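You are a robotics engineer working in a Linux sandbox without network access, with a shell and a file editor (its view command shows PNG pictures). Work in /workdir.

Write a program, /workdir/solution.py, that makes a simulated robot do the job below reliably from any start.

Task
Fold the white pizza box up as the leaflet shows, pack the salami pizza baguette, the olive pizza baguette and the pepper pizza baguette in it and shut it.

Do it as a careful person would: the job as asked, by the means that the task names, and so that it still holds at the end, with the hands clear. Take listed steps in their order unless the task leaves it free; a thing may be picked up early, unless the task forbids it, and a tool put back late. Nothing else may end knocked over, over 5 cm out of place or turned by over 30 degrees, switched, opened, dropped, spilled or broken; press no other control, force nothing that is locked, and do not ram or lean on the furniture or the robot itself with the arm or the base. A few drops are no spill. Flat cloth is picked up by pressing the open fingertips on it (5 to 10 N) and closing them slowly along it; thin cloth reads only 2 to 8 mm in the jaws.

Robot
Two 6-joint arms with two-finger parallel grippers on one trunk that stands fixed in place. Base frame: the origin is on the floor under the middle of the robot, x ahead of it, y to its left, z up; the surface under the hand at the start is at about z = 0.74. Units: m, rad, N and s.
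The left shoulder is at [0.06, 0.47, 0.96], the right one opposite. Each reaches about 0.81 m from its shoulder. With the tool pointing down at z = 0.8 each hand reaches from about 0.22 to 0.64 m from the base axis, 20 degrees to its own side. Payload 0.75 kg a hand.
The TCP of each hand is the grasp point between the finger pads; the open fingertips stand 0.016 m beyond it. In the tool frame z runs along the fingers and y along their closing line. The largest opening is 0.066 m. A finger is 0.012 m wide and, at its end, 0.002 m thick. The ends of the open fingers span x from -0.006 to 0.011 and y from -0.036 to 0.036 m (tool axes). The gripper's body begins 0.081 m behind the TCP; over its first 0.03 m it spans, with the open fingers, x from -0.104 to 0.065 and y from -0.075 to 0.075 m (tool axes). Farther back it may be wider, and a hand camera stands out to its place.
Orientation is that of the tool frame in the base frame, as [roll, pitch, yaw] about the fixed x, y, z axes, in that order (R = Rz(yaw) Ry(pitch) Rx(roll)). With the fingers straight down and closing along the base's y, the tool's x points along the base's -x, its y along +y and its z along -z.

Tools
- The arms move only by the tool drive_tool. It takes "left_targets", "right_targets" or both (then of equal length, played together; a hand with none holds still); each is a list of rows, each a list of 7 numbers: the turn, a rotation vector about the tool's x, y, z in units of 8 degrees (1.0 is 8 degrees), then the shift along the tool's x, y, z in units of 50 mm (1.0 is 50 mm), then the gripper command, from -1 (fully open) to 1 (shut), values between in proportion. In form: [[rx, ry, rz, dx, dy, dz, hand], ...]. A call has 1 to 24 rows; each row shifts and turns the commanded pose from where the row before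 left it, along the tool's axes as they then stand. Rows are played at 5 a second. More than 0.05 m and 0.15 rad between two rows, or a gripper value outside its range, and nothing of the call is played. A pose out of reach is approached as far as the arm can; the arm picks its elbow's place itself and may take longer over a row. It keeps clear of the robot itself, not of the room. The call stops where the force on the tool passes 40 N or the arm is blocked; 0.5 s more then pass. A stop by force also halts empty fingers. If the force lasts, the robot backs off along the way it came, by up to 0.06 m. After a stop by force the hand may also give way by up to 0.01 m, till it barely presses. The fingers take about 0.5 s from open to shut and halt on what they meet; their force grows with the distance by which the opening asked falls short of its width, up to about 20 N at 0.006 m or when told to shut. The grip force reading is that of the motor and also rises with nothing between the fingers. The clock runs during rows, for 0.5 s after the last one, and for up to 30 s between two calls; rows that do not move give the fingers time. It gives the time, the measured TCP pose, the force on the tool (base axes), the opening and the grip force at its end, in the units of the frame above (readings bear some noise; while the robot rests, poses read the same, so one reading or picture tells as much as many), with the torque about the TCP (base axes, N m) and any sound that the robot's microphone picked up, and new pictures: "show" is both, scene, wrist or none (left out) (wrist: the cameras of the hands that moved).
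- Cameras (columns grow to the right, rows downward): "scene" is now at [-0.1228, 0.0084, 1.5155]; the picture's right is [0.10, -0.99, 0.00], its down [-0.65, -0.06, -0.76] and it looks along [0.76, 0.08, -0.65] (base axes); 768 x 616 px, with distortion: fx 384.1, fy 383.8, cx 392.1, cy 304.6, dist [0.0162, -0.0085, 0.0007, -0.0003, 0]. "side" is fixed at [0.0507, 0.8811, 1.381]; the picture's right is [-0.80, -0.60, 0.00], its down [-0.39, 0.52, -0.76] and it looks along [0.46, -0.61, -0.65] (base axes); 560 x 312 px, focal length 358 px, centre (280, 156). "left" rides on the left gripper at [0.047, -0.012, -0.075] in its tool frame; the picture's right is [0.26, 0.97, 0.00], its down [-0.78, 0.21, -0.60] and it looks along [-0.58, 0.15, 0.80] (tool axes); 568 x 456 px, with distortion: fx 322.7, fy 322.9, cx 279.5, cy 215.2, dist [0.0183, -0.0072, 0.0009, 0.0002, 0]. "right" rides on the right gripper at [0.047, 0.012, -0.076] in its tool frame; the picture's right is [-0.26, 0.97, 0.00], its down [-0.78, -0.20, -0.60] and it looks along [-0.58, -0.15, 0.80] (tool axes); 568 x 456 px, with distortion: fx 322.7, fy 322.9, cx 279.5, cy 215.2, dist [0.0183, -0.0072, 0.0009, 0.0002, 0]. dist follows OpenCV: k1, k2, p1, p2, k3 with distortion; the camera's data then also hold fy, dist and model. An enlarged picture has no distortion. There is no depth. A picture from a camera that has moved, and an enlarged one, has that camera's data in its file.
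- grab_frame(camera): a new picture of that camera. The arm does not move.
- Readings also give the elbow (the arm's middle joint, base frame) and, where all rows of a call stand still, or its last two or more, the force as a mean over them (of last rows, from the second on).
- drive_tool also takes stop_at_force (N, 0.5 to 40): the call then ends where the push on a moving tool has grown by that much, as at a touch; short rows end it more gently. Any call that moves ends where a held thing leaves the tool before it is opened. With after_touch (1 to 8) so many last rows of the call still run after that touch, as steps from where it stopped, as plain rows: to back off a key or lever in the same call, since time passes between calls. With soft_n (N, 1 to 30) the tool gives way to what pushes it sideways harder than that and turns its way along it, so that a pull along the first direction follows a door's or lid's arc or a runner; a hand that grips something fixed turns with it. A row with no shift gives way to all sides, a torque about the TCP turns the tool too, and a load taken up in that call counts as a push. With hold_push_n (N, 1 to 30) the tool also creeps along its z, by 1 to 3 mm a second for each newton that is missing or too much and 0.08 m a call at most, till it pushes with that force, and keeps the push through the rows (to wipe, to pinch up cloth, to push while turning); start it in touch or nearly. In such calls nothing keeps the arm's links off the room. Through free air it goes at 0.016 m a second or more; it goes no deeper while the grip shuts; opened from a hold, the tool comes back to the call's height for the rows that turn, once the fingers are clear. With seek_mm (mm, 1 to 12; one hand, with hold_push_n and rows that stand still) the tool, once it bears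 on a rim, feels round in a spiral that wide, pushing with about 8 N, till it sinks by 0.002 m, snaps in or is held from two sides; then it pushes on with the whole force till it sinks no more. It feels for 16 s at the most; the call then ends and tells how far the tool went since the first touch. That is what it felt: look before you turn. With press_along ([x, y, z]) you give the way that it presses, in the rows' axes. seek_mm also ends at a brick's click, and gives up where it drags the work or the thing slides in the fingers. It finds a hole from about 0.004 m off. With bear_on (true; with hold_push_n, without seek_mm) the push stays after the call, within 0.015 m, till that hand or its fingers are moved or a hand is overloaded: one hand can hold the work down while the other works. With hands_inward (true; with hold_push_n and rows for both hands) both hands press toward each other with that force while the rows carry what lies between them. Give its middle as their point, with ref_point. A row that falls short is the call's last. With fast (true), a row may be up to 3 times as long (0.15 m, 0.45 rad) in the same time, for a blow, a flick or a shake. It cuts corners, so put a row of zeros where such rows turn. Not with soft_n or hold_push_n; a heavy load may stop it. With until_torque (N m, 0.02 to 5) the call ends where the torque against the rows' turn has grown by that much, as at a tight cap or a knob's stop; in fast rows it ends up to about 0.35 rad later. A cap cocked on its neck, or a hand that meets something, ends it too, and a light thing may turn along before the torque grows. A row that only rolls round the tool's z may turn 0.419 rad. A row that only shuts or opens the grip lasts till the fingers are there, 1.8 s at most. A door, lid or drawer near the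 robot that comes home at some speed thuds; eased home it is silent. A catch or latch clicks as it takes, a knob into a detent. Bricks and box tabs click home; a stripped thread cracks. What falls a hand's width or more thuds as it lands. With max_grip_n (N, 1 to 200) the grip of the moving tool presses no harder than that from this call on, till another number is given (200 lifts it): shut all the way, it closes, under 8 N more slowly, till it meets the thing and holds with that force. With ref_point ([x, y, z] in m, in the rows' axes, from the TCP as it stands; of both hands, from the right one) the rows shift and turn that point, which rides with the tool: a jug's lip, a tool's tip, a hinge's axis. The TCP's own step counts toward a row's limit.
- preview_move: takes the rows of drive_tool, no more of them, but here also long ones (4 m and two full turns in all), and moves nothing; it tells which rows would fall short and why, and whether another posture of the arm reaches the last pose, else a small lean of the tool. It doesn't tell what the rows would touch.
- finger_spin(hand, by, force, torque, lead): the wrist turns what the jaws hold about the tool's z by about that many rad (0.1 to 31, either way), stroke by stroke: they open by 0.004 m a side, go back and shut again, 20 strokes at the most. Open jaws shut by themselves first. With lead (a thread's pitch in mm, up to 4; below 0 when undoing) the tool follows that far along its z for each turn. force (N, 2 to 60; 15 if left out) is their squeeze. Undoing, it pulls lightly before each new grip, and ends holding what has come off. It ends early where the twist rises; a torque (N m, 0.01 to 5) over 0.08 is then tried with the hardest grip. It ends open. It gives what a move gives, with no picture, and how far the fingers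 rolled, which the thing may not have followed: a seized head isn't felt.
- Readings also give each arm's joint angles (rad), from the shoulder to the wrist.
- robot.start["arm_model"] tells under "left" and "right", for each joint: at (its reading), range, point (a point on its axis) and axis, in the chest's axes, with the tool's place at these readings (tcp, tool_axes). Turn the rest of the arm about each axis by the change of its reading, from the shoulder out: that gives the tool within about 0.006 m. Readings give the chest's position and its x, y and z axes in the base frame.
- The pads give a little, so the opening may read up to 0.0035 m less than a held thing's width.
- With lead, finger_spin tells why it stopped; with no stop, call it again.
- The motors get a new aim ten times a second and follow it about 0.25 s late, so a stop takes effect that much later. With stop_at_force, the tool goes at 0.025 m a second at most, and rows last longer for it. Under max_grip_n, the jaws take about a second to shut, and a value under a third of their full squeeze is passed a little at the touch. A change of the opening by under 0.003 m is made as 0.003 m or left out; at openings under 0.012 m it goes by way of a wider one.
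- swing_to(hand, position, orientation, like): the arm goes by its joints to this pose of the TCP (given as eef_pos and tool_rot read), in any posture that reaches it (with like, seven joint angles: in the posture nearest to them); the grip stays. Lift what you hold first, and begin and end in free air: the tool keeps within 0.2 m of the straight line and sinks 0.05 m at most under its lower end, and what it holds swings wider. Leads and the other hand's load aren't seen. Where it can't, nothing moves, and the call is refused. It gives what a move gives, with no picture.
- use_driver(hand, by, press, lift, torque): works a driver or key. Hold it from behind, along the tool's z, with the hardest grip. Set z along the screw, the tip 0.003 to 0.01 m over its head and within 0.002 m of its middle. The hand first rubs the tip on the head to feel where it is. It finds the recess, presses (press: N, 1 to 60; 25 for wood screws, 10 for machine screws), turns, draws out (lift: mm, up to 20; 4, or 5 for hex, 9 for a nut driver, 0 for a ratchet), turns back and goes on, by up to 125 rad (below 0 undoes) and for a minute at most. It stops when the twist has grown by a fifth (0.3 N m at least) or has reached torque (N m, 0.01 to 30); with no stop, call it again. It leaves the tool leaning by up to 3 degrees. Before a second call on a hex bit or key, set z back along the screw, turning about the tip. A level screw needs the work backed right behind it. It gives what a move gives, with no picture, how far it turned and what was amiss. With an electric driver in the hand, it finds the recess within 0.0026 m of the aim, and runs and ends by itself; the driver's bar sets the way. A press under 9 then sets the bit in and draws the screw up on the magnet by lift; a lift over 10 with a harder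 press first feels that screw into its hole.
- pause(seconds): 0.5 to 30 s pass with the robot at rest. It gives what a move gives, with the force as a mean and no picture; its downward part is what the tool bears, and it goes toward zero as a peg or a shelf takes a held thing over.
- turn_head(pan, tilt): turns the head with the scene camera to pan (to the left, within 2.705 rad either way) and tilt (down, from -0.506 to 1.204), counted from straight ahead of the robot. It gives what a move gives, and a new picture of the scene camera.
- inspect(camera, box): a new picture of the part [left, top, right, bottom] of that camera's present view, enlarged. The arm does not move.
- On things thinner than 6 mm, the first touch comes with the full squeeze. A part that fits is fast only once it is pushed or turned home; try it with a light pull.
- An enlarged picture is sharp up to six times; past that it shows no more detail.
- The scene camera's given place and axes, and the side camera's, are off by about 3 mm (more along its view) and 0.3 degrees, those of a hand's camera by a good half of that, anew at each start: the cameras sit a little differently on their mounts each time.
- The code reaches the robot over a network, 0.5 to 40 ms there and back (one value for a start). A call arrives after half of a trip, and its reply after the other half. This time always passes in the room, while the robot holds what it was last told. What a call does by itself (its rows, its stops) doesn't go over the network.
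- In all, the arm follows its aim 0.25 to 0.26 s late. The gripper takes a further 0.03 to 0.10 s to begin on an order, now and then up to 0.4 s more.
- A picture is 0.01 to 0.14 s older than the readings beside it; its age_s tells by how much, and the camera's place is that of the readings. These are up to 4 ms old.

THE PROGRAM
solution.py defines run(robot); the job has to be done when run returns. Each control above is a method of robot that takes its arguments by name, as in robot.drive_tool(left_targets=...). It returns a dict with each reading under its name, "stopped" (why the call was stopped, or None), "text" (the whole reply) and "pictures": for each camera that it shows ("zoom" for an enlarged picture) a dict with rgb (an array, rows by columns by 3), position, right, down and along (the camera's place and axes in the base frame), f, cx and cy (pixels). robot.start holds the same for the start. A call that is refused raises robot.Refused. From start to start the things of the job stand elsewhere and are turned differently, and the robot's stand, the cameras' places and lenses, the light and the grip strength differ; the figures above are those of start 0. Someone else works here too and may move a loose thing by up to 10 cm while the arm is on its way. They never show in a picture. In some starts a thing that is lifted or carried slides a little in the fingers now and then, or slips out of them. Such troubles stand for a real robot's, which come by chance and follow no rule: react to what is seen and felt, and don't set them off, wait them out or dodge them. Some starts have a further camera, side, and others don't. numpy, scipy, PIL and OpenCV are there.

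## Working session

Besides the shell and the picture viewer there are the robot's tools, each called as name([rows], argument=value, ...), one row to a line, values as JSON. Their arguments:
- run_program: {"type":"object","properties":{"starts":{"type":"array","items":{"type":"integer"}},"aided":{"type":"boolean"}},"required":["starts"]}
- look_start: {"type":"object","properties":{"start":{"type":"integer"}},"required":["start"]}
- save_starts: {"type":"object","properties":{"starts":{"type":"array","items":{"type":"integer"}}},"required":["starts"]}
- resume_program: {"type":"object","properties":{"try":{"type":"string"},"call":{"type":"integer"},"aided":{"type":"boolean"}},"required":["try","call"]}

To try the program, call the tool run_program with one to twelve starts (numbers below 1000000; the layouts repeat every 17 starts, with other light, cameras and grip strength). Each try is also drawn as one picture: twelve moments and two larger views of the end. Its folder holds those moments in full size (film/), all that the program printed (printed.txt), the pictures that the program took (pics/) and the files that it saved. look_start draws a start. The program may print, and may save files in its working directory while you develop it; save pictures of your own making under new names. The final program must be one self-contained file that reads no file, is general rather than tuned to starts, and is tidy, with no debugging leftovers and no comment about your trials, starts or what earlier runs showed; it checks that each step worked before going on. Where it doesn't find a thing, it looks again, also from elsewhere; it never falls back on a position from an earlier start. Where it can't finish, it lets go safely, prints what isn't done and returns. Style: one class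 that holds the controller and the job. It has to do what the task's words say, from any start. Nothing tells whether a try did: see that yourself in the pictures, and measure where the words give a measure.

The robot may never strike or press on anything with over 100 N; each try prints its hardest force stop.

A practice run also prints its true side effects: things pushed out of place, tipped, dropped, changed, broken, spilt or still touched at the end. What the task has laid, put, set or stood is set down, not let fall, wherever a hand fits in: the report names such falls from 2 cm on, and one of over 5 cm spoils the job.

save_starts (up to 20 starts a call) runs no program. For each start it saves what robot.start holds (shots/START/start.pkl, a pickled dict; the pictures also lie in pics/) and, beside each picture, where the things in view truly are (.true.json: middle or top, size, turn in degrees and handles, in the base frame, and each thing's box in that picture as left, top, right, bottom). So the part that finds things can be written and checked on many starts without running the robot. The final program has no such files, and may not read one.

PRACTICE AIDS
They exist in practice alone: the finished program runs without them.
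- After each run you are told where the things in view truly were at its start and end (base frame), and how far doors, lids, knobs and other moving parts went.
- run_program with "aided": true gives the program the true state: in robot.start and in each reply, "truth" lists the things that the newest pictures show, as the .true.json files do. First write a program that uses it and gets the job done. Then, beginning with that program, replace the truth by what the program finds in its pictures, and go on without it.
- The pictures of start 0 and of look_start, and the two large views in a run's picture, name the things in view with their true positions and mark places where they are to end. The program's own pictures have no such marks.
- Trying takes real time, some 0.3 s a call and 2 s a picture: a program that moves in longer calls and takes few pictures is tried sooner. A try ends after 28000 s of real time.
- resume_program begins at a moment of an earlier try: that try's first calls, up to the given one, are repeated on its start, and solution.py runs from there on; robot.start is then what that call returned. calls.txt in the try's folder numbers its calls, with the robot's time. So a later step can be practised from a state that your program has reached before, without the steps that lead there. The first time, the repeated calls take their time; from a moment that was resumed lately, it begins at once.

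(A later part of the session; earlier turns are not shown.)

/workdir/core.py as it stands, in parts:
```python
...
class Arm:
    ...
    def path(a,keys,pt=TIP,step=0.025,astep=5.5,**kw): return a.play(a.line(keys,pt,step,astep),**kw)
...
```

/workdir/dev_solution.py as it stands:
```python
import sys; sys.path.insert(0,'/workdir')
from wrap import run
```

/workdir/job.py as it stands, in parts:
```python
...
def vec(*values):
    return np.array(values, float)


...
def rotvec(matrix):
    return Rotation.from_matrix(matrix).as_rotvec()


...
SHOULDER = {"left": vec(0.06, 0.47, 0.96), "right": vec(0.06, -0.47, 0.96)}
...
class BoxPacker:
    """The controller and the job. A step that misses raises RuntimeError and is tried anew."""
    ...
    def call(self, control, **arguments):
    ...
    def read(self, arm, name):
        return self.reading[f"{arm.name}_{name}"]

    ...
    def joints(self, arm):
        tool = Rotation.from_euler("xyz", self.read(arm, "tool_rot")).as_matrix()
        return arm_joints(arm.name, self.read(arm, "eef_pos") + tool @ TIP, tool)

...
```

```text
truly, at the start (base frame, m): white pizza box middle [0.461, 0.281, 0.741], turned -3.0 degrees; salami pizza baguette middle [0.536, -0.107, 0.754], turned 87.0 degrees; white pizza box inside top [0.461, 0.283, 0.743], turned -3.0 degrees; olive pizza baguette middle [0.456, -0.097, 0.754], turned 85.0 degrees; pepper pizza baguette middle [0.377, -0.086, 0.754], turned 83.0 degrees; white pizza box left side middle [0.33, 0.287, 0.741], turned to 0.0 degrees (shut 90.0, open 0.0); white pizza box back wall middle [0.467, 0.412, 0.741], turned to 0.0 degrees (shut 90.0, open 0.0); white pizza box front wall middle [0.455, 0.15, 0.741], turned to -0.0 degrees (shut 90.0, open 0.0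); white pizza box right side middle [0.592, 0.275, 0.741], turned to 0.0 degrees (shut 90.0, open 0.0); white pizza box wall top middle [0.454, 0.122, 0.741], turned to -0.0 degrees (shut 90.0, open 0.0); white pizza box left back ear middle [0.336, 0.418, 0.741], turned to 0.0 degrees (shut 90.0, open 0.0); white pizza box left front ear middle [0.324, 0.155, 0.741], turned to -0.0 degrees (shut 90.0, open 0.0); white pizza box right back ear middle [0.598, 0.406, 0.741], turned to 0.0 degrees (shut 90.0, open 0.0); white pizza box inner wall middle [0.453, 0.095, 0.741], turned to 0.0 degrees (shut 90.0, open 0.0); white pizza box right front ear middle [0.586, 0.143, 0.741], turned to -0.0 degrees (shut 90.0, open 0.0); white pizza box lid middle [0.472, 0.538, 0.741], turned to 0.0 degrees (shut 90.0, open 0.0)
truly, at the end (base frame, m): white pizza box middle [0.421, 0.171, 0.741], turned 0.0 degrees; salami pizza baguette middle [0.481, 0.174, 0.753], turned 91.0 degrees; white pizza box inside top [0.421, 0.172, 0.743], turned 0.0 degrees; olive pizza baguette middle [0.357, 0.17, 0.753], turned 91.0 degrees; pepper pizza baguette middle [0.42, 0.169, 0.753], turned 90.0 degrees; blue t-shirt middle [0.49, -0.395, 0.779], its own corners (two of the hem, then the upper outer ends) [[0.409, -0.39, 0.746], [0.485, -0.372, 0.745], [0.506, -0.493, 0.745], [0.429, -0.322, 0.747]], the middle of its top edge [0.582, -0.448, 0.746], 17% lying open; white tub middle [0.481, -0.405, 0.777], turned -90.0 degrees; green shorts middle [0.477, 0.867, 0.777], its own corners (two of the hem, then the upper outer ends) [[0.425, 0.876, 0.745], [0.43, 0.759, 0.745], [0.538, 0.744, 0.747], [0.565, 0.894, 0.747]], the middle of its top edge [0.493, 0.789, 0.745], 18% lying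 open; red tub middle [0.476, 0.858, 0.777], turned -90.0 degrees; white pizza box left back ear middle [0.341, 0.273, 0.766], turned to 90.9 degrees (shut 90.0, open 0.0)
truly, parts that move: white pizza box left side turns from 90 (shut) to 0 (open) degrees: 0 at the start, 0 to 142.2 on the way, 89.5 at the end; white pizza box back wall turns from 90 (shut) to 0 (open) degrees: 0 at the start, -0.8 to 90.6 on the way, 90.5 at the end; white pizza box front wall turns from 90 (shut) to 0 (open) degrees: -0 at the start, -0.6 to 90.7 on the way, 89.4 at the end; white pizza box right side turns from 90 (shut) to 0 (open) degrees: 0 at the start, 0 to 142.9 on the way, 89.5 at the end; white pizza box wall top turns from 90 (shut) to 0 (open) degrees: -0 at the start, -0.2 to 97.3 on the way, 90.4 at the end; white pizza box left back ear turns from 90 (shut) to 0 (open) degrees: 0 at the start, -13.5 to 150.7 on the way, 90.9 at the end; white pizza box left front ear turns from 90 (shut) to 0 (open) degrees: -0 at the start, -13.2 to 150.7 on the way, 89.6 at the end; white pizza box right back ear turns from 90 (shut) to 0 (open) degrees: 0 at the start, -15 to 150 on the way, 90.9 at the end
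The box is folded, packed and shut.

start 140: the program ran to its end; ended at 1694 s after 691 calls; force stops 0; side effects: none; picture: runs/080_start140/film.png
truly, at the start (base frame, m): white pizza box middle [0.505, 0.224, 0.741], turned -8.0 degrees; salami pizza baguette middle [0.416, -0.107, 0.754], turned -87.0 degrees; white pizza box inside top [0.505, 0.225, 0.743], turned -8.0 degrees; olive pizza baguette middle [0.496, -0.108, 0.754], turned -89.0 degrees; pepper pizza baguette middle [0.576, -0.11, 0.754], turned -91.0 degrees; white pizza box left side middle [0.375, 0.243, 0.741], turned to 0.0 degrees (shut 90.0, open 0.0); white pizza box left front ear middle [0.356, 0.112, 0.741], turned to -0.0 degrees (shut 90.0, open 0.0); baking tray middle [0.496, -0.108, 0.746], turned -89.0 degrees; white pizza box left back ear middle [0.394, 0.372, 0.741], turned to 0.0 degrees (shut 90.0, open 0.0); white pizza box front wall middle [0.485, 0.094, 0.741], turned to -0.0 degrees (shut 90.0, open 0.0); white pizza box wall top middle [0.481, 0.066, 0.741], turned to -0.0 degrees (shut 90.0, open 0.0); white pizza box inner wall middle [0.477, 0.039, 0.741], turned to 0.0 degrees (shut 90.0, open 0.0); white pizza box back wall middle [0.524, 0.354, 0.741], turned to -0.0 degrees (shut 90.0, open 0.0); blue t-shirt middle [0.49, -0.395, 0.779], its own corners (two of the hem, then the upper outer ends) [[0.409, -0.39, 0.746], [0.485, -0.372, 0.745], [0.506, -0.493, 0.745], [0.429, -0.322, 0.747]], the middle of its top edge [0.582, -0.448, 0.746], 17% lying open; white pizza box right side middle [0.634, 0.204, 0.741], turned to 0.0 degrees (shut 90.0, open 0.0); white pizza box right front ear middle [0.615, 0.073, 0.741], turned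 to -0.0 degrees (shut 90.0, open 0.0)
truly, at the end (base frame, m): white pizza box middle [0.416, 0.171, 0.741], turned -1.0 degrees; salami pizza baguette middle [0.476, 0.164, 0.753], turned -94.0 degrees; white pizza box inside top [0.416, 0.173, 0.743], turned -1.0 degrees; olive pizza baguette middle [0.352, 0.17, 0.753], turned -86.0 degrees; pepper pizza baguette middle [0.419, 0.168, 0.753], turned -89.0 degrees; blue t-shirt middle [0.49, -0.395, 0.779], its own corners (two of the hem, then the upper outer ends) [[0.409, -0.39, 0.746], [0.485, -0.372, 0.745], [0.506, -0.493, 0.745], [0.429, -0.322, 0.747]], the middle of its top edge [0.582, -0.448, 0.746], 17% lying open; white tub middle [0.481, -0.405, 0.777], turned -90.0 degrees; green shorts middle [0.477, 0.867, 0.777], its own corners (two of the hem, then the upper outer ends) [[0.425, 0.876, 0.745], [0.43, 0.759, 0.745], [0.538, 0.744, 0.747], [0.565, 0.894, 0.747]], the middle of its top edge [0.493, 0.789, 0.745], 18% lying open; red tub middle [0.476, 0.858, 0.777], turned -90.0 degrees; white pizza box left back ear middle [0.339, 0.275, 0.766], turned to 91.4 degrees (shut 90.0, open 0.0); white pizza box back wall middle [0.418, 0.277, 0.766], turned to 90.5 degrees (shut 90.0, open 0.0)
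truly, parts that move: white pizza box left side turns from 90 (shut) to 0 (open) degrees: 0 at the start, 0 to 141.9 on the way, 89.3 at the end; white pizza box left front ear turns from 90 (shut) to 0 (open) degrees: -0 at the start, -12.7 to 146.8 on the way, 89.6 at the end; white pizza box left back ear turns from 90 (shut) to 0 (open) degrees: 0 at the start, -13 to 149.9 on the way, 91.4 at the end; white pizza box front wall turns from 90 (shut) to 0 (open) degrees: -0 at the start, -0.5 to 90.6 on the way, 89.4 at the end; white pizza box wall top turns from 90 (shut) to 0 (open) degrees: -0 at the start, -0.1 to 97.3 on the way, 90.5 at the end; white pizza box inner wall turns from 90 (shut) to 0 (open) degrees: 0 at the start, 0 to 109.4 on the way, 88.7 at the end; white pizza box back wall turns from 90 (shut) to 0 (open) degrees: -0 at the start, -0.4 to 90.5 on the way, 90.5 at the end; white pizza box right side turns from 90 (shut) to 0 (open) degrees: 0 at the start, 0 to 142.7 on the way, 89.3 at the end
The box is folded, packed and shut.

start 142: the program ran to its end; ended at 1582 s after 629 calls; force stops 0; side effects: none; picture: runs/080_start142/film.png
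truly, at the start (base frame, m): white pizza box middle [0.462, 0.227, 0.741], turned 19.0 degrees; salami pizza baguette middle [0.414, -0.111, 0.754], turned -88.0 degrees; white pizza box inside top [0.462, 0.228, 0.743], turned 19.0 degrees; olive pizza baguette middle [0.494, -0.113, 0.754], turned -90.0 degrees; pepper pizza baguette middle [0.574, -0.116, 0.754], turned -92.0 degrees; white pizza box left side middle [0.338, 0.185, 0.741], turned to 0.0 degrees (shut 90.0, open 0.0); white pizza box left front ear middle [0.38, 0.059, 0.741], turned to 0.0 degrees (shut 90.0, open 0.0); baking tray middle [0.494, -0.113, 0.746], turned -90.0 degrees; white pizza box left back ear middle [0.297, 0.309, 0.741], turned to 0.0 degrees (shut 90.0, open 0.0); white pizza box front wall middle [0.504, 0.102, 0.741], turned to -0.0 degrees (shut 90.0, open 0.0); white pizza box back wall middle [0.421, 0.351, 0.741], turned to -0.0 degrees (shut 90.0, open 0.0); white pizza box wall top middle [0.513, 0.076, 0.741], turned to -0.0 degrees (shut 90.0, open 0.0); white pizza box inner wall middle [0.521, 0.05, 0.741], turned to 0.0 degrees (shut 90.0, open 0.0); white pizza box right side middle [0.587, 0.268, 0.741], turned to 0.0 degrees (shut 90.0, open 0.0); white pizza box right front ear middle [0.629, 0.143, 0.741], turned to -0.0 degrees (shut 90.0, open 0.0); white pizza box left lid wing middle [0.264, 0.435, 0.741], turned to 0.0 degrees (shut 90.0, open 0.0)
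truly, at the end (base frame, m): white pizza box middle [0.42, 0.163, 0.741], turned -2.0 degrees; salami pizza baguette middle [0.48, 0.156, 0.753], turned -97.0 degrees; white pizza box inside top [0.42, 0.165, 0.743], turned -2.0 degrees; olive pizza baguette middle [0.355, 0.16, 0.753], turned -83.0 degrees; pepper pizza baguette middle [0.414, 0.164, 0.753], turned -90.0 degrees; blue t-shirt middle [0.49, -0.395, 0.779], its own corners (two of the hem, then the upper outer ends) [[0.409, -0.39, 0.746], [0.485, -0.372, 0.745], [0.506, -0.493, 0.745], [0.429, -0.322, 0.747]], the middle of its top edge [0.582, -0.448, 0.746], 17% lying open; white tub middle [0.481, -0.405, 0.777], turned -90.0 degrees; green shorts middle [0.477, 0.867, 0.777], its own corners (two of the hem, then the upper outer ends) [[0.425, 0.876, 0.745], [0.43, 0.759, 0.745], [0.538, 0.744, 0.747], [0.565, 0.894, 0.747]], the middle of its top edge [0.493, 0.789, 0.745], 18% lying open; red tub middle [0.476, 0.858, 0.777], turned -90.0 degrees
truly, parts that move: white pizza box left side turns from 90 (shut) to 0 (open) degrees: 0 at the start, 0 to 141.3 on the way, 89.4 at the end; white pizza box left front ear turns from 90 (shut) to 0 (open) degrees: 0 at the start, -11.3 to 146.4 on the way, 89.6 at the end; white pizza box left back ear turns from 90 (shut) to 0 (open) degrees: 0 at the start, -11.6 to 150.5 on the way, 92.1 at the end; white pizza box front wall turns from 90 (shut) to 0 (open) degrees: -0 at the start, -0.5 to 90.7 on the way, 89.4 at the end; white pizza box back wall turns from 90 (shut) to 0 (open) degrees: -0 at the start, -0.4 to 90.6 on the way, 90.4 at the end; white pizza box wall top turns from 90 (shut) to 0 (open) degrees: -0 at the start, -0.1 to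 97.4 on the way, 85.4 at the end; white pizza box inner wall turns from 90 (shut) to 0 (open) degrees: 0 at the start, 0 to 106.8 on the way, 93.7 at the end; white pizza box right side turns from 90 (shut) to 0 (open) degrees: 0 at the start, 0 to 142.7 on the way, 89.4 at the end
The box is folded, packed and shut.

start 147: the program ran to its end; ended at 1547 s after 607 calls; force stops 0; side effects: none; picture: runs/080_start147/film.png
truly, at the start (base frame, m): white pizza box middle [0.463, 0.219, 0.741], turned -2.0 degrees; salami pizza baguette middle [0.573, -0.129, 0.754], turned 90.0 degrees; white pizza box inside top [0.463, 0.221, 0.743], turned -2.0 degrees; olive pizza baguette middle [0.493, -0.123, 0.754], turned 88.0 degrees; pepper pizza baguette middle [0.413, -0.117, 0.754], turned 86.0 degrees; white pizza box left side middle [0.332, 0.224, 0.741], turned to 0.0 degrees (shut 90.0, open 0.0); baking tray middle [0.493, -0.123, 0.746], turned 88.0 degrees; white pizza box left back ear middle [0.337, 0.354, 0.741], turned to 0.0 degrees (shut 90.0, open 0.0); white pizza box inner wall middle [0.457, 0.032, 0.741], turned to 0.0 degrees (shut 90.0, open 0.0); white pizza box left front ear middle [0.328, 0.091, 0.741], turned to -0.0 degrees (shut 90.0, open 0.0); white pizza box wall top middle [0.458, 0.06, 0.741], turned to -0.0 degrees (shut 90.0, open 0.0); white pizza box back wall middle [0.468, 0.35, 0.741], turned to -0.0 degrees (shut 90.0, open 0.0); white pizza box front wall middle [0.459, 0.088, 0.741], turned to -0.0 degrees (shut 90.0, open 0.0); white pizza box right side middle [0.594, 0.214, 0.741], turned to 0.0 degrees (shut 90.0, open 0.0); blue t-shirt middle [0.49, -0.395, 0.779], its own corners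 (two of the hem, then the upper outer ends) [[0.409, -0.39, 0.746], [0.485, -0.372, 0.745], [0.506, -0.493, 0.745], [0.429, -0.322, 0.747]], the middle of its top edge [0.582, -0.448, 0.746], 17% lying open; white pizza box left lid wing middle [0.351, 0.484, 0.741], turned to 0.0 degrees (shut 90.0, open 0.0)
truly, at the end (base frame, m): white pizza box middle [0.423, 0.173, 0.741], turned -1.0 degrees; salami pizza baguette middle [0.486, 0.17, 0.753], turned 89.0 degrees; white pizza box inside top [0.423, 0.175, 0.743], turned -1.0 degrees; olive pizza baguette middle [0.359, 0.17, 0.753], turned 90.0 degrees; pepper pizza baguette middle [0.423, 0.166, 0.753], turned 89.0 degrees; blue t-shirt middle [0.49, -0.395, 0.779], its own corners (two of the hem, then the upper outer ends) [[0.409, -0.39, 0.746], [0.485, -0.372, 0.745], [0.506, -0.493, 0.745], [0.429, -0.322, 0.747]], the middle of its top edge [0.582, -0.448, 0.746], 17% lying open; white tub middle [0.481, -0.405, 0.777], turned -90.0 degrees; green shorts middle [0.477, 0.867, 0.777], its own corners (two of the hem, then the upper outer ends) [[0.425, 0.876, 0.745], [0.43, 0.759, 0.745], [0.538, 0.744, 0.747], [0.565, 0.894, 0.747]], the middle of its top edge [0.493, 0.789, 0.745], 18% lying open; red tub middle [0.476, 0.858, 0.777], turned -90.0 degrees; white pizza box left back ear middle [0.346, 0.277, 0.766], turned to 91.7 degrees (shut 90.0, open 0.0)
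truly, parts that move: white pizza box left side turns from 90 (shut) to 0 (open) degrees: 0 at the start, 0 to 141.4 on the way, 89.4 at the end; white pizza box left back ear turns from 90 (shut) to 0 (open) degrees: 0 at the start, -12 to 150.7 on the way, 91.7 at the end; white pizza box inner wall turns from 90 (shut) to 0 (open) degrees: 0 at the start, 0 to 111.7 on the way, 91.1 at the end; white pizza box left front ear turns from 90 (shut) to 0 (open) degrees: -0 at the start, -11.7 to 149 on the way, 89.6 at the end; white pizza box wall top turns from 90 (shut) to 0 (open) degrees: -0 at the start, -0.1 to 97.4 on the way, 88 at the end; white pizza box back wall turns from 90 (shut) to 0 (open) degrees: -0 at the start, -0.5 to 90.6 on the way, 90.4 at the end; white pizza box front wall turns from 90 (shut) to 0 (open) degrees: -0 at the start, -1.2 to 90.6 on the way, 89.4 at the end; white pizza box right side turns from 90 (shut) to 0 (open) degrees: 0 at the start, 0 to 143.8 on the way, 89.4 at the end
The box is folded, packed and shut.

start 500003: the program ran to its end; ended at 1596 s after 634 calls; force stops 2, the hardest at 40 N; side effects: none; picture: runs/080_start500003/film.png
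truly, at the start (base frame, m): white pizza box middle [0.447, 0.169, 0.741], turned -2.0 degrees; salami pizza baguette middle [0.464, -0.155, 0.754], turned -95.0 degrees; white pizza box inside top [0.447, 0.171, 0.743], turned -2.0 degrees; olive pizza baguette middle [0.543, -0.168, 0.754], turned -97.0 degrees; pepper pizza baguette middle [0.622, -0.181, 0.754], turned -99.0 degrees; white pizza box left side middle [0.316, 0.172, 0.741], turned to 0.0 degrees (shut 90.0, open 0.0); white pizza box left front ear middle [0.312, 0.04, 0.741], turned to -0.0 degrees (shut 90.0, open 0.0); white pizza box front wall middle [0.443, 0.038, 0.741], turned to -0.0 degrees (shut 90.0, open 0.0); white pizza box wall top middle [0.443, 0.01, 0.741], turned to -0.0 degrees (shut 90.0, open 0.0); white pizza box inner wall middle [0.442, -0.018, 0.741], turned to 0.0 degrees (shut 90.0, open 0.0); white pizza box left back ear middle [0.32, 0.303, 0.741], turned to 0.0 degrees (shut 90.0, open 0.0); white pizza box back wall middle [0.451, 0.3, 0.741], turned to -0.0 degrees (shut 90.0, open 0.0); white pizza box right side middle [0.578, 0.165, 0.741], turned to 0.0 degrees (shut 90.0, open 0.0); white pizza box right front ear middle [0.574, 0.033, 0.741], turned to -0.0 degrees (shut 90.0, open 0.0); blue t-shirt middle [0.49, -0.445, 0.779], its own corners (two of the hem, then the upper outer ends) [[0.409, -0.44, 0.746], [0.485, -0.422, 0.745], [0.506, -0.543, 0.745], [0.429, -0.372, 0.747]], the middle of its top edge [0.582, -0.498, 0.746], 17% lying open; white tub middle [0.481, -0.455, 0.777], turned -90.0 degrees
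truly, at the end (base frame, m): white pizza box middle [0.421, 0.145, 0.741], turned -3.0 degrees; salami pizza baguette middle [0.485, 0.145, 0.753], turned -85.0 degrees; white pizza box inside top [0.422, 0.146, 0.743], turned -3.0 degrees; olive pizza baguette middle [0.361, 0.152, 0.753], turned -97.0 degrees; pepper pizza baguette middle [0.421, 0.145, 0.753], turned -94.0 degrees; blue t-shirt middle [0.49, -0.445, 0.779], its own corners (two of the hem, then the upper outer ends) [[0.409, -0.44, 0.746], [0.485, -0.422, 0.745], [0.506, -0.543, 0.745], [0.429, -0.372, 0.747]], the middle of its top edge [0.582, -0.498, 0.746], 17% lying open; white tub middle [0.481, -0.455, 0.777], turned -90.0 degrees; green shorts middle [0.477, 0.817, 0.777], its own corners (two of the hem, then the upper outer ends) [[0.425, 0.826, 0.745], [0.43, 0.709, 0.745], [0.538, 0.694, 0.747], [0.565, 0.844, 0.747]], the middle of its top edge [0.493, 0.739, 0.745], 18% lying open; red tub middle [0.476, 0.808, 0.777], turned -90.0 degrees
truly, parts that move: white pizza box left side turns from 90 (shut) to 0 (open) degrees: 0 at the start, 0 to 142.1 on the way, 89.4 at the end; white pizza box left front ear turns from 90 (shut) to 0 (open) degrees: -0 at the start, -13.1 to 141 on the way, 89.6 at the end; white pizza box front wall turns from 90 (shut) to 0 (open) degrees: -0 at the start, -0.6 to 90.6 on the way, 89.4 at the end; white pizza box wall top turns from 90 (shut) to 0 (open) degrees: -0 at the start, -0.1 to 97.2 on the way, 89.3 at the end; white pizza box inner wall turns from 90 (shut) to 0 (open) degrees: 0 at the start, 0 to 109.7 on the way, 89.9 at the end; white pizza box left back ear turns from 90 (shut) to 0 (open) degrees: 0 at the start, -13.4 to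 150 on the way, 90 at the end; white pizza box back wall turns from 90 (shut) to 0 (open) degrees: -0 at the start, -1 to 90.5 on the way, 90.5 at the end; white pizza box right side turns from 90 (shut) to 0 (open) degrees: 0 at the start, 0 to 143.4 on the way, 89.4 at the end
The box is folded, packed and shut.

start 777777: the program ran to its end; ended at 1590 s after 638 calls; force stops 0; side effects: none; picture: runs/080_start777777/film.png
truly, at the start (base frame, m): white pizza box middle [0.466, 0.331, 0.741], turned -5.0 degrees; salami pizza baguette middle [0.556, -0.006, 0.754], turned 103.0 degrees; white pizza box inside top [0.466, 0.332, 0.743], turned -5.0 degrees; olive pizza baguette middle [0.477, -0.018, 0.754], turned 101.0 degrees; pepper pizza baguette middle [0.398, -0.03, 0.754], turned 99.0 degrees; white pizza box front wall middle [0.456, 0.2, 0.741], turned to -0.0 degrees (shut 90.0, open 0.0); white pizza box left front ear middle [0.325, 0.209, 0.741], turned to -0.0 degrees (shut 90.0, open 0.0); white pizza box wall top middle [0.453, 0.172, 0.741], turned to -0.0 degrees (shut 90.0, open 0.0); baking tray middle [0.477, -0.018, 0.746], turned 101.0 degrees; white pizza box inner wall middle [0.451, 0.145, 0.741], turned to 0.0 degrees (shut 90.0, open 0.0); white pizza box left side middle [0.335, 0.341, 0.741], turned to 0.0 degrees (shut 90.0, open 0.0); white pizza box right front ear middle [0.586, 0.188, 0.741], turned to -0.0 degrees (shut 90.0, open 0.0); white pizza box right side middle [0.597, 0.32, 0.741], turned to 0.0 degrees (shut 90.0, open 0.0); white pizza box back wall middle [0.477, 0.461, 0.741], turned to -0.0 degrees (shut 90.0, open 0.0); white pizza box left back ear middle [0.346, 0.471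, 0.741], turned to 0.0 degrees (shut 90.0, open 0.0); blue t-shirt middle [0.49, -0.295, 0.779], its own corners (two of the hem, then the upper outer ends) [[0.409, -0.29, 0.746], [0.485, -0.272, 0.745], [0.506, -0.393, 0.745], [0.429, -0.222, 0.747]], the middle of its top edge [0.582, -0.348, 0.746], 17% lying open
truly, at the end (base frame, m): white pizza box middle [0.418, 0.232, 0.741], turned 1.0 degrees; salami pizza baguette middle [0.478, 0.239, 0.753], turned 91.0 degrees; white pizza box inside top [0.418, 0.234, 0.743], turned 1.0 degrees; olive pizza baguette middle [0.351, 0.231, 0.753], turned 93.0 degrees; pepper pizza baguette middle [0.414, 0.23, 0.753], turned 92.0 degrees; white pizza box left back ear middle [0.336, 0.333, 0.766], turned to 92.3 degrees (shut 90.0, open 0.0); white pizza box back wall middle [0.416, 0.339, 0.766], turned to 90.5 degrees (shut 90.0, open 0.0); white pizza box right back ear middle [0.495, 0.336, 0.766], turned to 92.3 degrees (shut 90.0, open 0.0)
truly, parts that move: white pizza box front wall turns from 90 (shut) to 0 (open) degrees: -0 at the start, -0.9 to 90.5 on the way, 89.4 at the end; white pizza box left front ear turns from 90 (shut) to 0 (open) degrees: -0 at the start, -11.4 to 151.6 on the way, 89.6 at the end; white pizza box wall top turns from 90 (shut) to 0 (open) degrees: -0 at the start, -0.2 to 97.3 on the way, 91 at the end; white pizza box inner wall turns from 90 (shut) to 0 (open) degrees: 0 at the start, 0 to 110.2 on the way, 88.2 at the end; white pizza box left side turns from 90 (shut) to 0 (open) degrees: 0 at the start, 0 to 141.3 on the way, 89.4 at the end; white pizza box right front ear turns from 90 (shut) to 0 (open) degrees: -0 at the start, -15.9 to 150.6 on the way, 89.6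 at the end; white pizza box right side turns from 90 (shut) to 0 (open) degrees: 0 at the start, 0 to 143.1 on the way, 89.4 at the end; white pizza box back wall turns from 90 (shut) to 0 (open) degrees: -0 at the start, -0.4 to 90.6 on the way, 90.5 at the end
The box is folded, packed and shut.
```

```bash
cd /workdir && tail -32 runs/080_start123/calls.txt | cut -c1-260; ls runs/080_start123/pics | tail -12; ls runs/080_start123/film; grep -n -i "stop\|force" runs/080_start500003/calls.txt | cut -c1-220 | head
```

```text
600 1501.6 s drive_tool
601 1501.6 s inspect
602 1501.8 s inspect
603 1501.9 s inspect
604 1507.9 s drive_tool
605 1510.8 s drive_tool
606 1510.8 s grab_frame
607 1512.3 s drive_tool
608 1513.0 s drive_tool
609 1513.8 s drive_tool
610 1514.5 s drive_tool
611 1515.8 s drive_tool
612 1516.5 s drive_tool
613 1519.0 s drive_tool
614 1524.1 s drive_tool
615 1525.1 s drive_tool
616 1525.8 s swing_to
617 1527.1 s drive_tool
618 1532.5 s drive_tool
619 1537.7 s drive_tool
620 1537.7 s inspect
621 1543.8 s drive_tool
622 1546.9 s drive_tool
623 1546.9 s inspect
624 1547.2 s grab_frame
625 1549.2 s drive_tool
626 1550.7 s drive_tool
627 1551.4 s drive_tool
628 1552.2 s drive_tool
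629 1552.9 s drive_tool
630 1554.6 s drive_tool
631 1555.5 s drive_tool
661_zoom.json
661_zoom.png
662_zoom.json
662_zoom.png
665_right.json
665_right.png
679_zoom.json
679_zoom.png
682_zoom.json
682_zoom.png
683_right.json
683_right.png
00_0s.png
01_30s.png
02_86s.png
03_143s.png
04_209s.png
05_354s.png
06_499s.png
07_789s.png
08_924s.png
09_1090s.png
10_1343s.png
11_1556s.png
```

View /workdir/runs/080_start123/film.png

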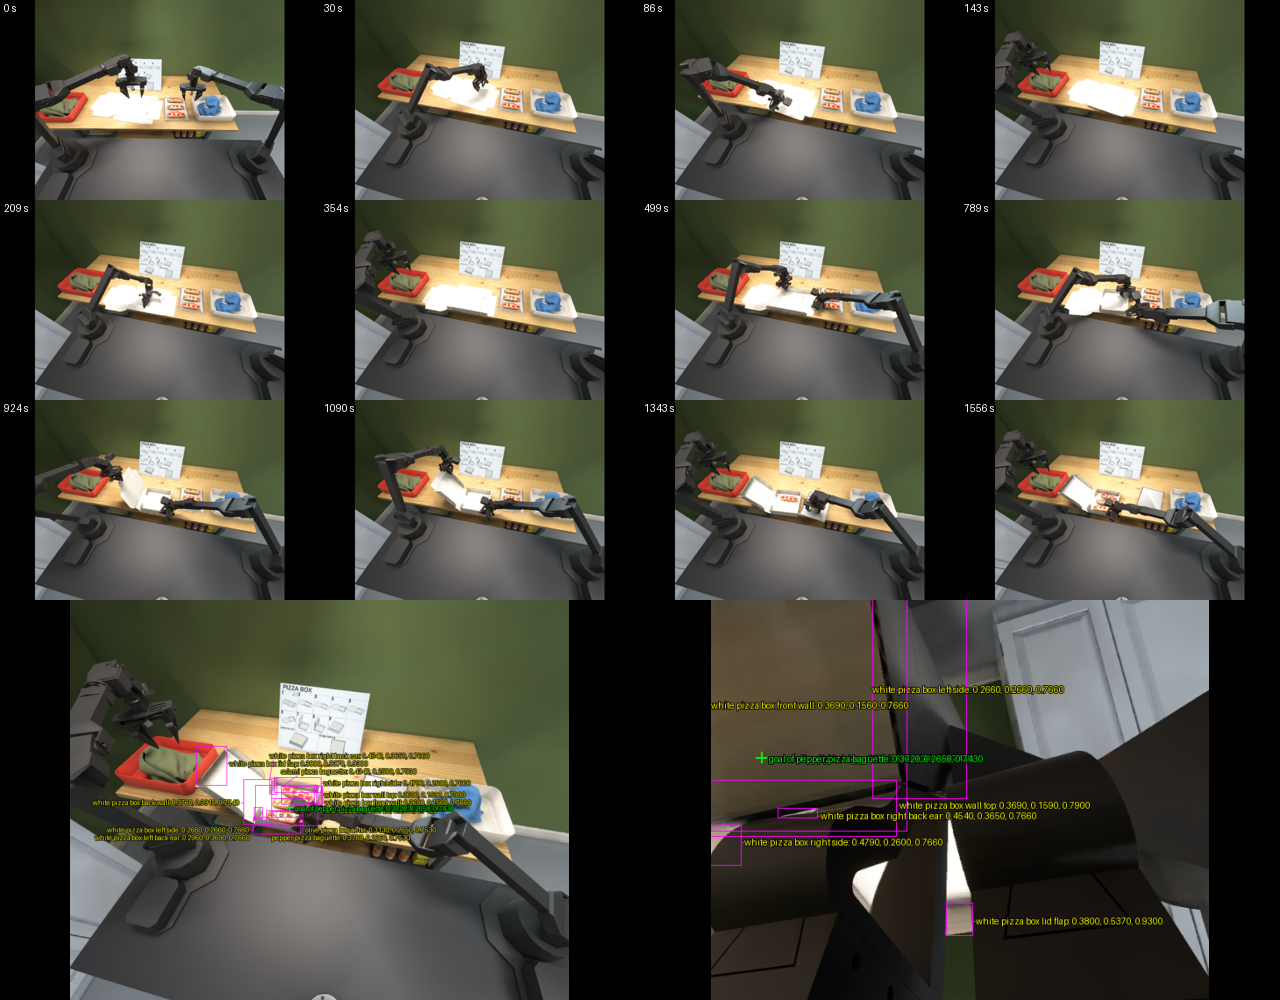

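```bash
cd /workdir && cat mk.sh; cat dev.json; echo; wc -l wrap.py dev_solution.py; cat wrap.py; cat rep.py
```

```text
#!/bin/bash
cd /workdir; cat src/a_head.py src/b_move.py src/c_see.py src/d_fold.py src/e_pack.py > job.py; python3 -m pyflakes job.py 2>/dev/null; python3 -c "import job"
{"until":15,"oracle":false,"misses":6,"film":[]}

 131 wrap.py
   2 dev_solution.py
 133 total
"""dev wrapper round job.py: logs against the truth, checkpoints for resume_program"""
import json,glob,pickle,traceback,time,os
from job import *
import job,boxm
np.set_printoptions(precision=1,suppress=True,linewidth=190)
CFG=json.load(open('/workdir/dev.json'))
TN=lambda h:'white pizza box '+h.replace('near wing','left lid wing').replace('far wing','right lid wing').replace('near','left').replace('far','right').replace('flap','lid flap')
SH=dict(zip(HINGE,'NS FS NB FB NF FF FW WT IW BW LID NW FWi FL'.split()))
TRACE='''drag survey drag_blank raise_side roll_wall tip_blank crease_wall lower_lid take restore_blank fold_back_ear fold_front_ear fold_ears raise_front lock_front hold_box release_box raise_lid
fold_wing fold_flap arrange make_room fetch_box drag_tray grasp_baguette pack shut_lid push_lid back_off approach pinch carry crease let_go press_down park regain find_box'''.split()
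def short(a):
    if isinstance(a,SimpleNamespace): return getattr(a,'name','view')
    if isinstance(a,(str,int)): return str(a)
    if isinstance(a,float): return '%.3g'%a
    if isinstance(a,tuple) and len(a)==3 and isinstance(a[0],np.ndarray): return str((a[0]*1000).round())
    if isinstance(a,(tuple,np.ndarray)) and len(a) in(2,3) and np.isscalar(a[0]): return str((np.array(a)*1000).round())
    return ''
class Dev(BoxPacker):
    def __init__(s,robot):
        s.f=open('log.txt','w');s.n=0;s.T={};s.depth=0;s.rec=[];s.first=0;s.adepth=0
        super().__init__(robot);s.see(robot.start) if 0 else s.note(robot.start)
    def log(s,*a): print('%4d %5.0f'%(s.n,s.reading['time_s']),' '*s.depth,*a,file=s.f,flush=True)
    def note(s,r):
        if r.get('truth'):
            s.now={t['name']:t for t in r['truth']};s.T.update(s.now)
    def call(s,control,**k):
        s.n+=1
        try: r=super().call(control,**k)
        except RuntimeError: s.n-=CFG.get('refused_uncounted',0);raise
        s.note(r)
        extra=[l for l in r['text'].split('\n') if l and not l.startswith(('left_','right_','time_s','chest','head pan','left joints','right joints','stops so'))]
        if control in('drive_tool','swing_to') and (extra or r.get('stopped')): s.log('  text:',r.get('stopped'),str(extra)[:300])
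        return r
    def play(s,arms,courses,*a,**k):
        try: return super().play(arms,courses,*a,**k)
        finally:
            for arm in arms:
                p,R,_=s.hand(arm,s.joints(arm));P,Q,w=s.hand(arm)
                s.rec.append(dict(kind='lag',n=s.n,arm=arm.name,aim=arm.aim.copy(),sent=arm.sent.copy(),way=arm.way.copy(),q=s.joints(arm),by=[f.name for f in traceback.extract_stack()][-8:-1],adrift=arm.adrift,z=p[2]))
                s.log('  .',arm.name[0],'%d'%len(courses[0]),'at',(p*1000).round(1),'off',((p-P)*1000).round(1),'%.1f°'%np.degrees(np.linalg.norm(rotvec(R.T@Q))),'w %.1f/%.0f'%(s.width(arm)*1000,w*1000),'F',np.array(s.read(arm,'contact_force')).round(),' '.join(x for x in k if x!='may_stop'))
            if CFG.get('film') and any(f.name in CFG['film'] for f in traceback.extract_stack()) and traceback.extract_stack()[-2].name!='travel':
                s.call('inspect',camera='scene',box=s.dbox());s.log('   film',s.truth_line())
    def dbox(s):
        sc=s.scene;cam=np.array(sc['position']),np.array([sc['right'],sc['down'],sc['along']]).T
        px=project(sc,cam,s.card_points());return np.clip([px.min(0)-25,px.max(0)+25],0,(768,616)).astype(int).ravel().tolist()
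    def true_state(s):
        if 'white pizza box' not in getattr(s,'now',{}): return None
        c,B=boxm.true_box(s.now);return np.r_[c,np.radians(heading(B[:,0]))],{h:s.now[TN(h)]['now'] for h in HINGE if TN(h) in s.now}
    def truth_line(s):
        t=s.true_state()
        if not t: return ''
        return 'true box %s %.1f '%((t[0][:2]*1000).round(),np.degrees(t[0][3]))+' '.join('%s%.*f'%(SH[h],int(SH[h] in('FW','WT','IW')),a) for h,a in t[1].items() if abs(a)>2)
    def refine(s,*a):
        r=super().refine(*a);s.share=r[2];return r
    def keep(s,kind,view,*args):
        s.rec.append(dict(kind=kind,n=s.n,thumb=view.picture['rgb'][::40,::40].copy(),pic={k:v for k,v in view.picture.items() if k!='rgb'},arm=view.arm and view.arm.name,reading={k:v for k,v in s.reading.items() if k not in('pictures','truth')},state=s.state.copy(),doubt=s.doubt.copy(),unseen=set(s.unseen),resting=s.resting.copy(),args=args,truth=s.true_state(),things=getattr(s,'now',None),aims=[(a.aim.copy(),a.opening) for a in s.arms]))
    def fit_box(s,view,*a):
        if s.T:
            for h in sorted(s.unseen) if len(s.unseen)<9 else []:
                if TN(h) not in s.now:
                    now=s.now;sc=s.scene;cam=np.array(sc['position']),np.array([sc['right'],sc['down'],sc['along']]).T
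                    px=project(sc,cam,s.card_points()[CARD_PANEL==NAMES.index(h)].mean(0));s.call('inspect',camera='scene',box=np.clip([px-28,px+28],0,(768,616)).astype(int).ravel().tolist());s.now={**now,**s.now}
        s.keep('box',view,*a);t0=time.process_time();before=s.state[BOX].copy();ok=super().fit_box(view,*a);t=s.true_state();A=s.angles();bad=False
        line='LOOK %s %.2f (%.1fs) box %s %.1f'%('ok' if ok else 'FAIL',s.share,time.process_time()-t0,(s.state[BOX[:2]]*1000).round(),np.degrees(s.state[BOX[3]]))
        if t:
            e=s.state[BOX]-t[0];line+=' err %s %.1f |'%((e[:2]*1000).round(1),np.degrees(e[3]))
            line+=' '.join('%s %.0f/%s%s'%(SH[h],A[h],'%.0f'%t[1][h] if h in t[1] else '?','!!' if abs(A[h]-t[1].get(h,A[h]))>7 else '') for h in HINGE if abs(A[h])>3 or abs(t[1].get(h,0))>3)
            if CFG.get('oracle') and (ok or a[0]>0.03):
                for h,v in t[1].items():
                    if abs(A[h]-v)>7: s.state[HINGE[h]]=s.resting[HINGE[h]-ANGLES[0]]=np.radians(v)
                if np.hypot(*e[:2])>0.006 or abs(e[3])>0.03: s.state[BOX]=t[0];line+=' BOX!!'
                ok=True
        else: line+=' |'+' '.join('%s %.0f'%(SH[h],A[h]) for h in HINGE if abs(A[h])>3)
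        s.log(line,'unseen %s'%[SH[h] for h in s.unseen] if s.unseen else '');return ok
    def fit_hand(s,view):
        s.keep('hand',view);t0=time.process_time();q=s.joints(view.arm);p=s.hand(view.arm,q)[0];ok=super().fit_hand(view)
        s.log('HAND %s %s %.2f (%.1fs) tip moved %s'%(view.arm.name,'ok' if ok else 'FAIL',s.share,time.process_time()-t0,((s.hand(view.arm,q)[0]-p)*1000).round(1)),'joints',np.degrees(s.state[ARM[view.arm.name][:6]]).round(1),'base',(s.state[ARM[view.arm.name][6:9]]*1000).round(1));return ok
    def make_view(s,*a): s.view=super().make_view(*a);return s.view
    def measure_table(s,view): s.keep('table',view);super().measure_table(view);s.log('TABLE edge %.3f free %s'%(s.edge,np.round(s.free,3).tolist()))
    def find_food(s):
        food=super().find_food();s.keep('food',s.view,s.free,s.tray);out=[]
        for k,v in [*food.items(),('tray',s.tray)]:
            t=getattr(s,'now',{}).get('baking tray' if k=='tray' else k+' pizza baguette')
            if v: out.append('%s %s %.0f'%(k,(v[0][:2]*1000).round(),v[1])+(' err %s %.0f'%(((v[0][:2]-t['centre'][:2])*1000).round(),(v[1]-t['yaw']+45)%90-45) if t else ''))
        s.log('FOOD',' | '.join(out));return food
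    def sight_baguette(s,view,p,y,*a):
        s.keep('sight',view,p,y);r=super().sight_baguette(view,p,y,*a);s.log('SIGHT moved',((r[0]-p)*1000).round(1),r[1]-y);return r
    def attempt(s,aim,done,step):
        names=[p[0] for p in s.plan()];top=s.adepth==0;k=names.index(aim) if top else -1
        if top and k<s.first: return
        if top and k>CFG.get('until',99): raise SystemExit
        if top and k>s.first: s.checkpoint(k)
        s.adepth+=1;s.log('==' if top else '--',k,aim)
        def logged():
            try: step()
            except RuntimeError as e: s.log('MISS',e,'<',' < '.join(f.name for f in traceback.extract_tb(e.__traceback__)[::-1] if f.name not in('traced','logged','<lambda>')));raise
        try: super().attempt(aim,done,logged)
        finally: s.adepth-=1
    def back_off(s):
        s.misses=getattr(s,'misses',0)+1
        if s.misses>CFG.get('misses',99):
            s.call('inspect',camera='scene',box=s.dbox());s.log('   film',s.truth_line());raise SystemExit
        super().back_off()
    def checkpoint(s,k):
        s.call('pause',seconds=0.5);r=s.reading
        d={n:v for n,v in s.__dict__.items() if n not in('robot','f','reading','rec','view','misses')};d['first']=k
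        pickle.dump(d,open('ck_%.1f_%.4f_%.4f.pkl'%(r['time_s'],r['left_eef_pos'][0],r['right_eef_pos'][1]),'wb'));s.log('CHECKPOINT',k,'call',s.n)
    def raise_front(s):
        if s.__dict__.pop('raised',0): return
        super().raise_front();s.raised=1;s.checkpoint(5);del s.raised
    def resume(s):
        r=s.reading;key=lambda f:(lambda t,a,b:abs(t-r['time_s'])/3+abs(a-r['left_eef_pos'][0])*300+abs(b-r['right_eef_pos'][1])*300)(*map(float,f.split('ck_')[1][:-4].split('_')))
        f=min(glob.glob('/workdir/runs/*/ck_*.pkl'),key=key);s.__dict__.update(pickle.load(open(f,'rb')));s.log('resume',f,key(f))
def tracer(name):
    def traced(s,*a,**k):
        s.log(name,*[x for x in map(short,a) if x]);s.depth+=1
        try: return getattr(base,name)(s,*a,**k)
        finally: s.depth-=1
    return traced
base=Dev
Dev=type('Dev',(base,),{n:tracer(n) for n in TRACE if hasattr(base,n) and n not in('regain','park')})
if CFG.get('exp'): exec(open('/workdir/'+CFG['exp']).read())
def run(robot):
    if robot.start['time_s']>0.5: robot.start.setdefault('pictures',{}).setdefault('scene',None)
    s=Dev(robot)
    try:
        if robot.start['time_s']>0.5: s.resume()
        s.run()
    except SystemExit: print('dev stop at call',s.n)
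    except Exception: s.log(traceback.format_exc());print('CRASH',traceback.format_exc()[-300:])
    pickle.dump(s.rec,open('rec.pkl','wb'))
def rep(f,*pairs):
    f='/workdir/'+(f if f.endswith('.py') else 'src/'+{'a':'a_head','b':'b_move','c':'c_see','d':'d_fold','e':'e_pack'}[f]+'.py');s=open(f).read()
    for a,b in zip(pairs[::2],pairs[1::2]):
        assert s.count(a)==1,(s.count(a),a)
        s=s.replace(a,b)
    open(f,'w').write(s)
def between(part,a,b,new):
    f='/workdir/src/'+{'a':'a_head','b':'b_move','c':'c_see','d':'d_fold','e':'e_pack'}[part]+'.py';s=open(f).read()
    i=s.index(a);j=s.index(b,i);open(f,'w').write(s[:i]+new+s[j:])
```

```bash
cd /workdir && cp job.py job_ctx16.py && cat > solution.py <<'E'
import sys
sys.path.insert(0,'/workdir')
from job import *
def run(robot):
    r=robot.start
    print(r['text'][:1500]); print('stopped',r['stopped'])
    r.setdefault('pictures',{}).setdefault('scene',None)
    s=BoxPacker(robot);a=s.right
    print('model joints',np.degrees(s.joints(a)).round(2),'reach',np.linalg.norm(np.array(s.read(a,'eef_pos'))-SHOULDER['right']))
    def swing(tag):
        try:
            robot.swing_to(hand='right',position=list(s.read(a,'eef_pos')),orientation=list(s.read(a,'tool_rot')),like=list(s.read(a,'joint angles')));print(tag,'swing ok')
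        except robot.Refused as e: print(tag,'refused',e)
    swing('at once')
    x=s.call('drive_tool',right_targets=[[0,0,0,0,0,0,0.3]]*3);print([l for l in x['text'].split('\n') if not l.startswith('left')],np.degrees(s.joints(a)).round(2))
    for k in range(3):
        x=s.call('drive_tool',right_targets=[[0,0,0,0,0,-0.2,0.3]]*2);print([l for l in x['text'].split('\n') if not l.startswith(('left','right','chest','head'))],np.degrees(s.joints(a)).round(2))
    swing('after backing')
E
```

```text
(no output)
```

resume_program(try="080_start123", call=631, aided=false)

```text
start 123: the program ran to its end; ended at 1560 s after 6 calls; force stops 0; side effects: none; picture: runs/081_start123/film.png
truly, at the start (base frame, m): white pizza box middle [0.505, 0.224, 0.741], turned -8.0 degrees; salami pizza baguette middle [0.416, -0.106, 0.754], turned -87.0 degrees; white pizza box inside top [0.505, 0.226, 0.743], turned -8.0 degrees; olive pizza baguette middle [0.496, -0.108, 0.754], turned -89.0 degrees; pepper pizza baguette middle [0.576, -0.109, 0.754], turned -91.0 degrees; baking tray middle [0.496, -0.108, 0.746], turned -89.0 degrees; blue t-shirt middle [0.49, -0.395, 0.779], its own corners (two of the hem, then the upper outer ends) [[0.409, -0.39, 0.746], [0.485, -0.372, 0.745], [0.507, -0.493, 0.745], [0.429, -0.322, 0.747]], the middle of its top edge [0.582, -0.448, 0.746], 17% lying open; white pizza box left front ear middle [0.356, 0.112, 0.741], turned to -0.0 degrees (shut 90.0, open 0.0); white tub middle [0.481, -0.405, 0.777], turned -90.0 degrees; white pizza box inner wall middle [0.477, 0.039, 0.741], turned to 0.0 degrees (shut 90.0, open 0.0); white pizza box left side middle [0.375, 0.243, 0.741], turned to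 0.0 degrees (shut 90.0, open 0.0); white pizza box wall top middle [0.481, 0.066, 0.741], turned to -0.0 degrees (shut 90.0, open 0.0); white pizza box front wall middle [0.485, 0.094, 0.741], turned to -0.0 degrees (shut 90.0, open 0.0); white pizza box left back ear middle [0.394, 0.372, 0.741], turned to 0.0 degrees (shut 90.0, open 0.0); white pizza box right front ear middle [0.615, 0.074, 0.741], turned to -0.0 degrees (shut 90.0, open 0.0); white pizza box back wall middle [0.524, 0.354, 0.741], turned to -0.0 degrees (shut 90.0, open 0.0)
truly, at the end (base frame, m): white pizza box middle [0.366, 0.251, 0.741], turned 1.0 degrees; salami pizza baguette middle [0.429, 0.24, 0.753], turned -101.0 degrees; white pizza box inside top [0.366, 0.252, 0.743], turned 1.0 degrees; olive pizza baguette middle [0.307, 0.251, 0.753], turned -86.0 degrees; pepper pizza baguette middle [0.369, 0.254, 0.753], turned -89.0 degrees; white pizza box left front ear middle [0.29, 0.147, 0.766], turned to 89.6 degrees (shut 90.0, open 0.0); white pizza box left side middle [0.26, 0.25, 0.766], turned to 90.3 degrees (shut 90.0, open 0.0); white pizza box wall top middle [0.367, 0.147, 0.79], turned to 92.4 degrees (shut 90.0, open 0.0); white pizza box inner wall middle [0.367, 0.151, 0.766], turned to 86.8 degrees (shut 90.0, open 0.0); white pizza box front wall middle [0.367, 0.144, 0.766], turned to 89.4 degrees (shut 90.0, open 0.0); white pizza box lid flap middle [0.363, 0.525, 0.93], turned to 84.5 degrees (shut 90.0, open 0.0); white pizza box right front ear middle [0.444, 0.148, 0.766], turned to 89.6 degrees (shut 90.0, open 0.0); white pizza box left back ear middle [0.286, 0.354, 0.766], turned to 88.8 degrees (shut 90.0, open 0.0); white pizza box right side middle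 [0.473, 0.252, 0.766], turned to 89.5 degrees (shut 90.0, open 0.0); white pizza box back wall middle [0.365, 0.378, 0.754], turned to 31.0 degrees (shut 90.0, open 0.0); white pizza box left lid wing middle [0.261, 0.456, 0.856], turned to 86.6 degrees (shut 90.0, open 0.0)
truly, parts that move: white pizza box left front ear turns from 90 (shut) to 0 (open) degrees: -0 at the start, -12.6 to 152.4 on the way, 89.6 at the end; white pizza box inner wall turns from 90 (shut) to 0 (open) degrees: 0 at the start, 0 to 109 on the way, 86.8 at the end; white pizza box left side turns from 90 (shut) to 0 (open) degrees: 0 at the start, 0 to 141.9 on the way, 90.3 at the end; white pizza box wall top turns from 90 (shut) to 0 (open) degrees: -0 at the start, -0.1 to 97.3 on the way, 92.4 at the end; white pizza box front wall turns from 90 (shut) to 0 (open) degrees: -0 at the start, -0.9 to 90.6 on the way, 89.4 at the end; white pizza box left back ear turns from 90 (shut) to 0 (open) degrees: 0 at the start, -12.9 to 150.4 on the way, 88.8 at the end; white pizza box right front ear turns from 90 (shut) to 0 (open) degrees: -0 at the start, -17 to 145.6 on the way, 89.6 at the end; white pizza box back wall turns from 90 (shut) to 0 (open) degrees: -0 at the start, -0.4 to 79.3 on the way, 31 at the end
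time_s: 1555.5
left_eef_pos: [0.3112, 0.6045, 1.0694]
left_tool_rot: [3.135, 0.005, -2.653]
left_contact_force: [-0.6, -0.6, -0.8]
left_torque: [-0.03, -0.01, -0.03]
left_grip_width: 0.0575
left_gripper_force: 0.1
left_joint angles: [-0.487, -0.248, 0.0, 1.806, -0.007, 1.578, 0.002]
left_elbow: [0.0461, 0.4628, 1.265]
right_eef_pos: [0.2561, 0.2167, 0.7776]
right_tool_rot: [-3.068, 0.82, -1.522]
right_contact_force: [-1.6, -3.6, 0.9]
right_torque: [-0.18, -0.24, -0.24]
right_grip_width: 0.0017
right_gripper_force: 32.6
right_joint angles: [1.236, 1.134, 0.0, 0.843, 0.538, 0.414, -0.764]
right_elbow: [0.158, -0.189, 1.033]
right hand out of reach, approached as far as the arm can: row 1 (row 1: the arm would meet the robot's body; short by 0.019 m and 0.017 rad)
right joints allow a turn about the tool's z of: [2.618, -0.175]
chest position: [0.0, 0.0, 0.9599]
chest axes: [[1.0, 0.0, 0.0], [0.0, 1.0, 0.0], [0.0, 0.0, 1.0]]
head pan, tilt: [0.201, 0.902]
stopped None
model joints [ 70.77  65.06  48.32  30.73  23.68 -43.72] reach 0.7370765631872988
at once refused it found no way there; nothing moved
['time_s: 1556.8', 'right_eef_pos: [0.2547, 0.2171, 0.7778]', 'right_tool_rot: [-3.072, 0.822, -1.52]', 'right_contact_force: [2.3, 4.8, 1.0]', 'right_mean force: [0.93, 2.66, 0.99]', 'right_torque: [-0.26, -0.04, 0.09]', 'right_grip_width: 0.0228', 'right_gripper_force: 0.0', 'right_joint angles: [1.236, 1.134, 0.0, 0.845, 0.548, 0.415, -0.777]', 'right_elbow: [0.158, -0.189, 1.033]', "right joints allow a turn about the tool's z of: [2.618, -0.175]", 'chest position: [0.0, 0.0, 0.9599]', 'chest axes: [[1.0, 0.0, 0.0], [0.0, 1.0, 0.0], [0.0, 0.0, 1.0]]', 'head pan, tilt: [0.201, 0.902]'] [ 70.8   65.07  48.32  31.46  23.8  -44.43]
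['time_s: 1557.7'] [ 70.58  61.44  55.6   35.84  21.7  -49.74]
['time_s: 1558.7'] [ 70.04  57.36  62.45  39.61  20.54 -53.57]
['time_s: 1559.6'] [ 69.55  52.92  68.64  43.59  19.41 -58.04]
after backing refused it found no way there; nothing moved
```

```bash
cd /workdir && cat > solution.py <<'E'
import sys
sys.path.insert(0,'/workdir')
from job import *
def run(robot):
    r=robot.start
    r.setdefault('pictures',{}).setdefault('scene',None)
    s=BoxPacker(robot);a=s.right
    s.call('drive_tool',right_targets=[[0,0,0,0,0,0,0.0]]*3)
    s.call('drive_tool',right_targets=[[0,0,0,0,0,-0.3,0.0]]*4)
    def swing(tag):
        try:
            robot.swing_to(hand='right',position=list(s.read(a,'eef_pos')),orientation=list(s.read(a,'tool_rot')),like=list(s.read(a,'joint angles')));print(tag,'swing ok',s.read(a,'eef_pos'));return True
        except robot.Refused as e: print(tag,'refused',s.read(a,'eef_pos'))
    for k in range(8):
        if swing(k): break
        R=Rotation.from_euler('xyz',s.read(a,'tool_rot')).as_matrix()
        s.call('drive_tool',right_targets=[[0,0,0,*(R.T@vec(0,0,0.012)/0.05),0.0]]*1)
    P=np.array(s.read(a,'eef_pos'));R=Rotation.from_euler('xyz',s.read(a,'tool_rot')).as_matrix()
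    G=Rotation.from_euler('xyz',[-3.068,0.82,-1.522]).as_matrix()
    for z in (0.79,0.78,0.77,0.76,0.75):
        out=''
        for x in np.arange(0.24,0.295,0.004):
            goal=vec(x,0.15,z)
            rows=[[0,0,0,*(R.T@(goal+(0.05,0,0.05)-P)/0.05),0.0],[*(rotvec(R.T@G)/np.radians(8)),0,0,0,0.0],[0,0,0,*(G.T@vec(-0.05,0,-0.05)/0.05),0.0]]
            t=robot.preview_move(right_targets=[list(map(float,q)) for q in rows])['text']
            out+=' %3.0f%s'%(x*1000,'B' if 'body' in t else ('x' if 'short' in t and 'row 3' in t else '.'))
        print(z,out)
    print(t[:400])
E
```

```text
(no output)
```

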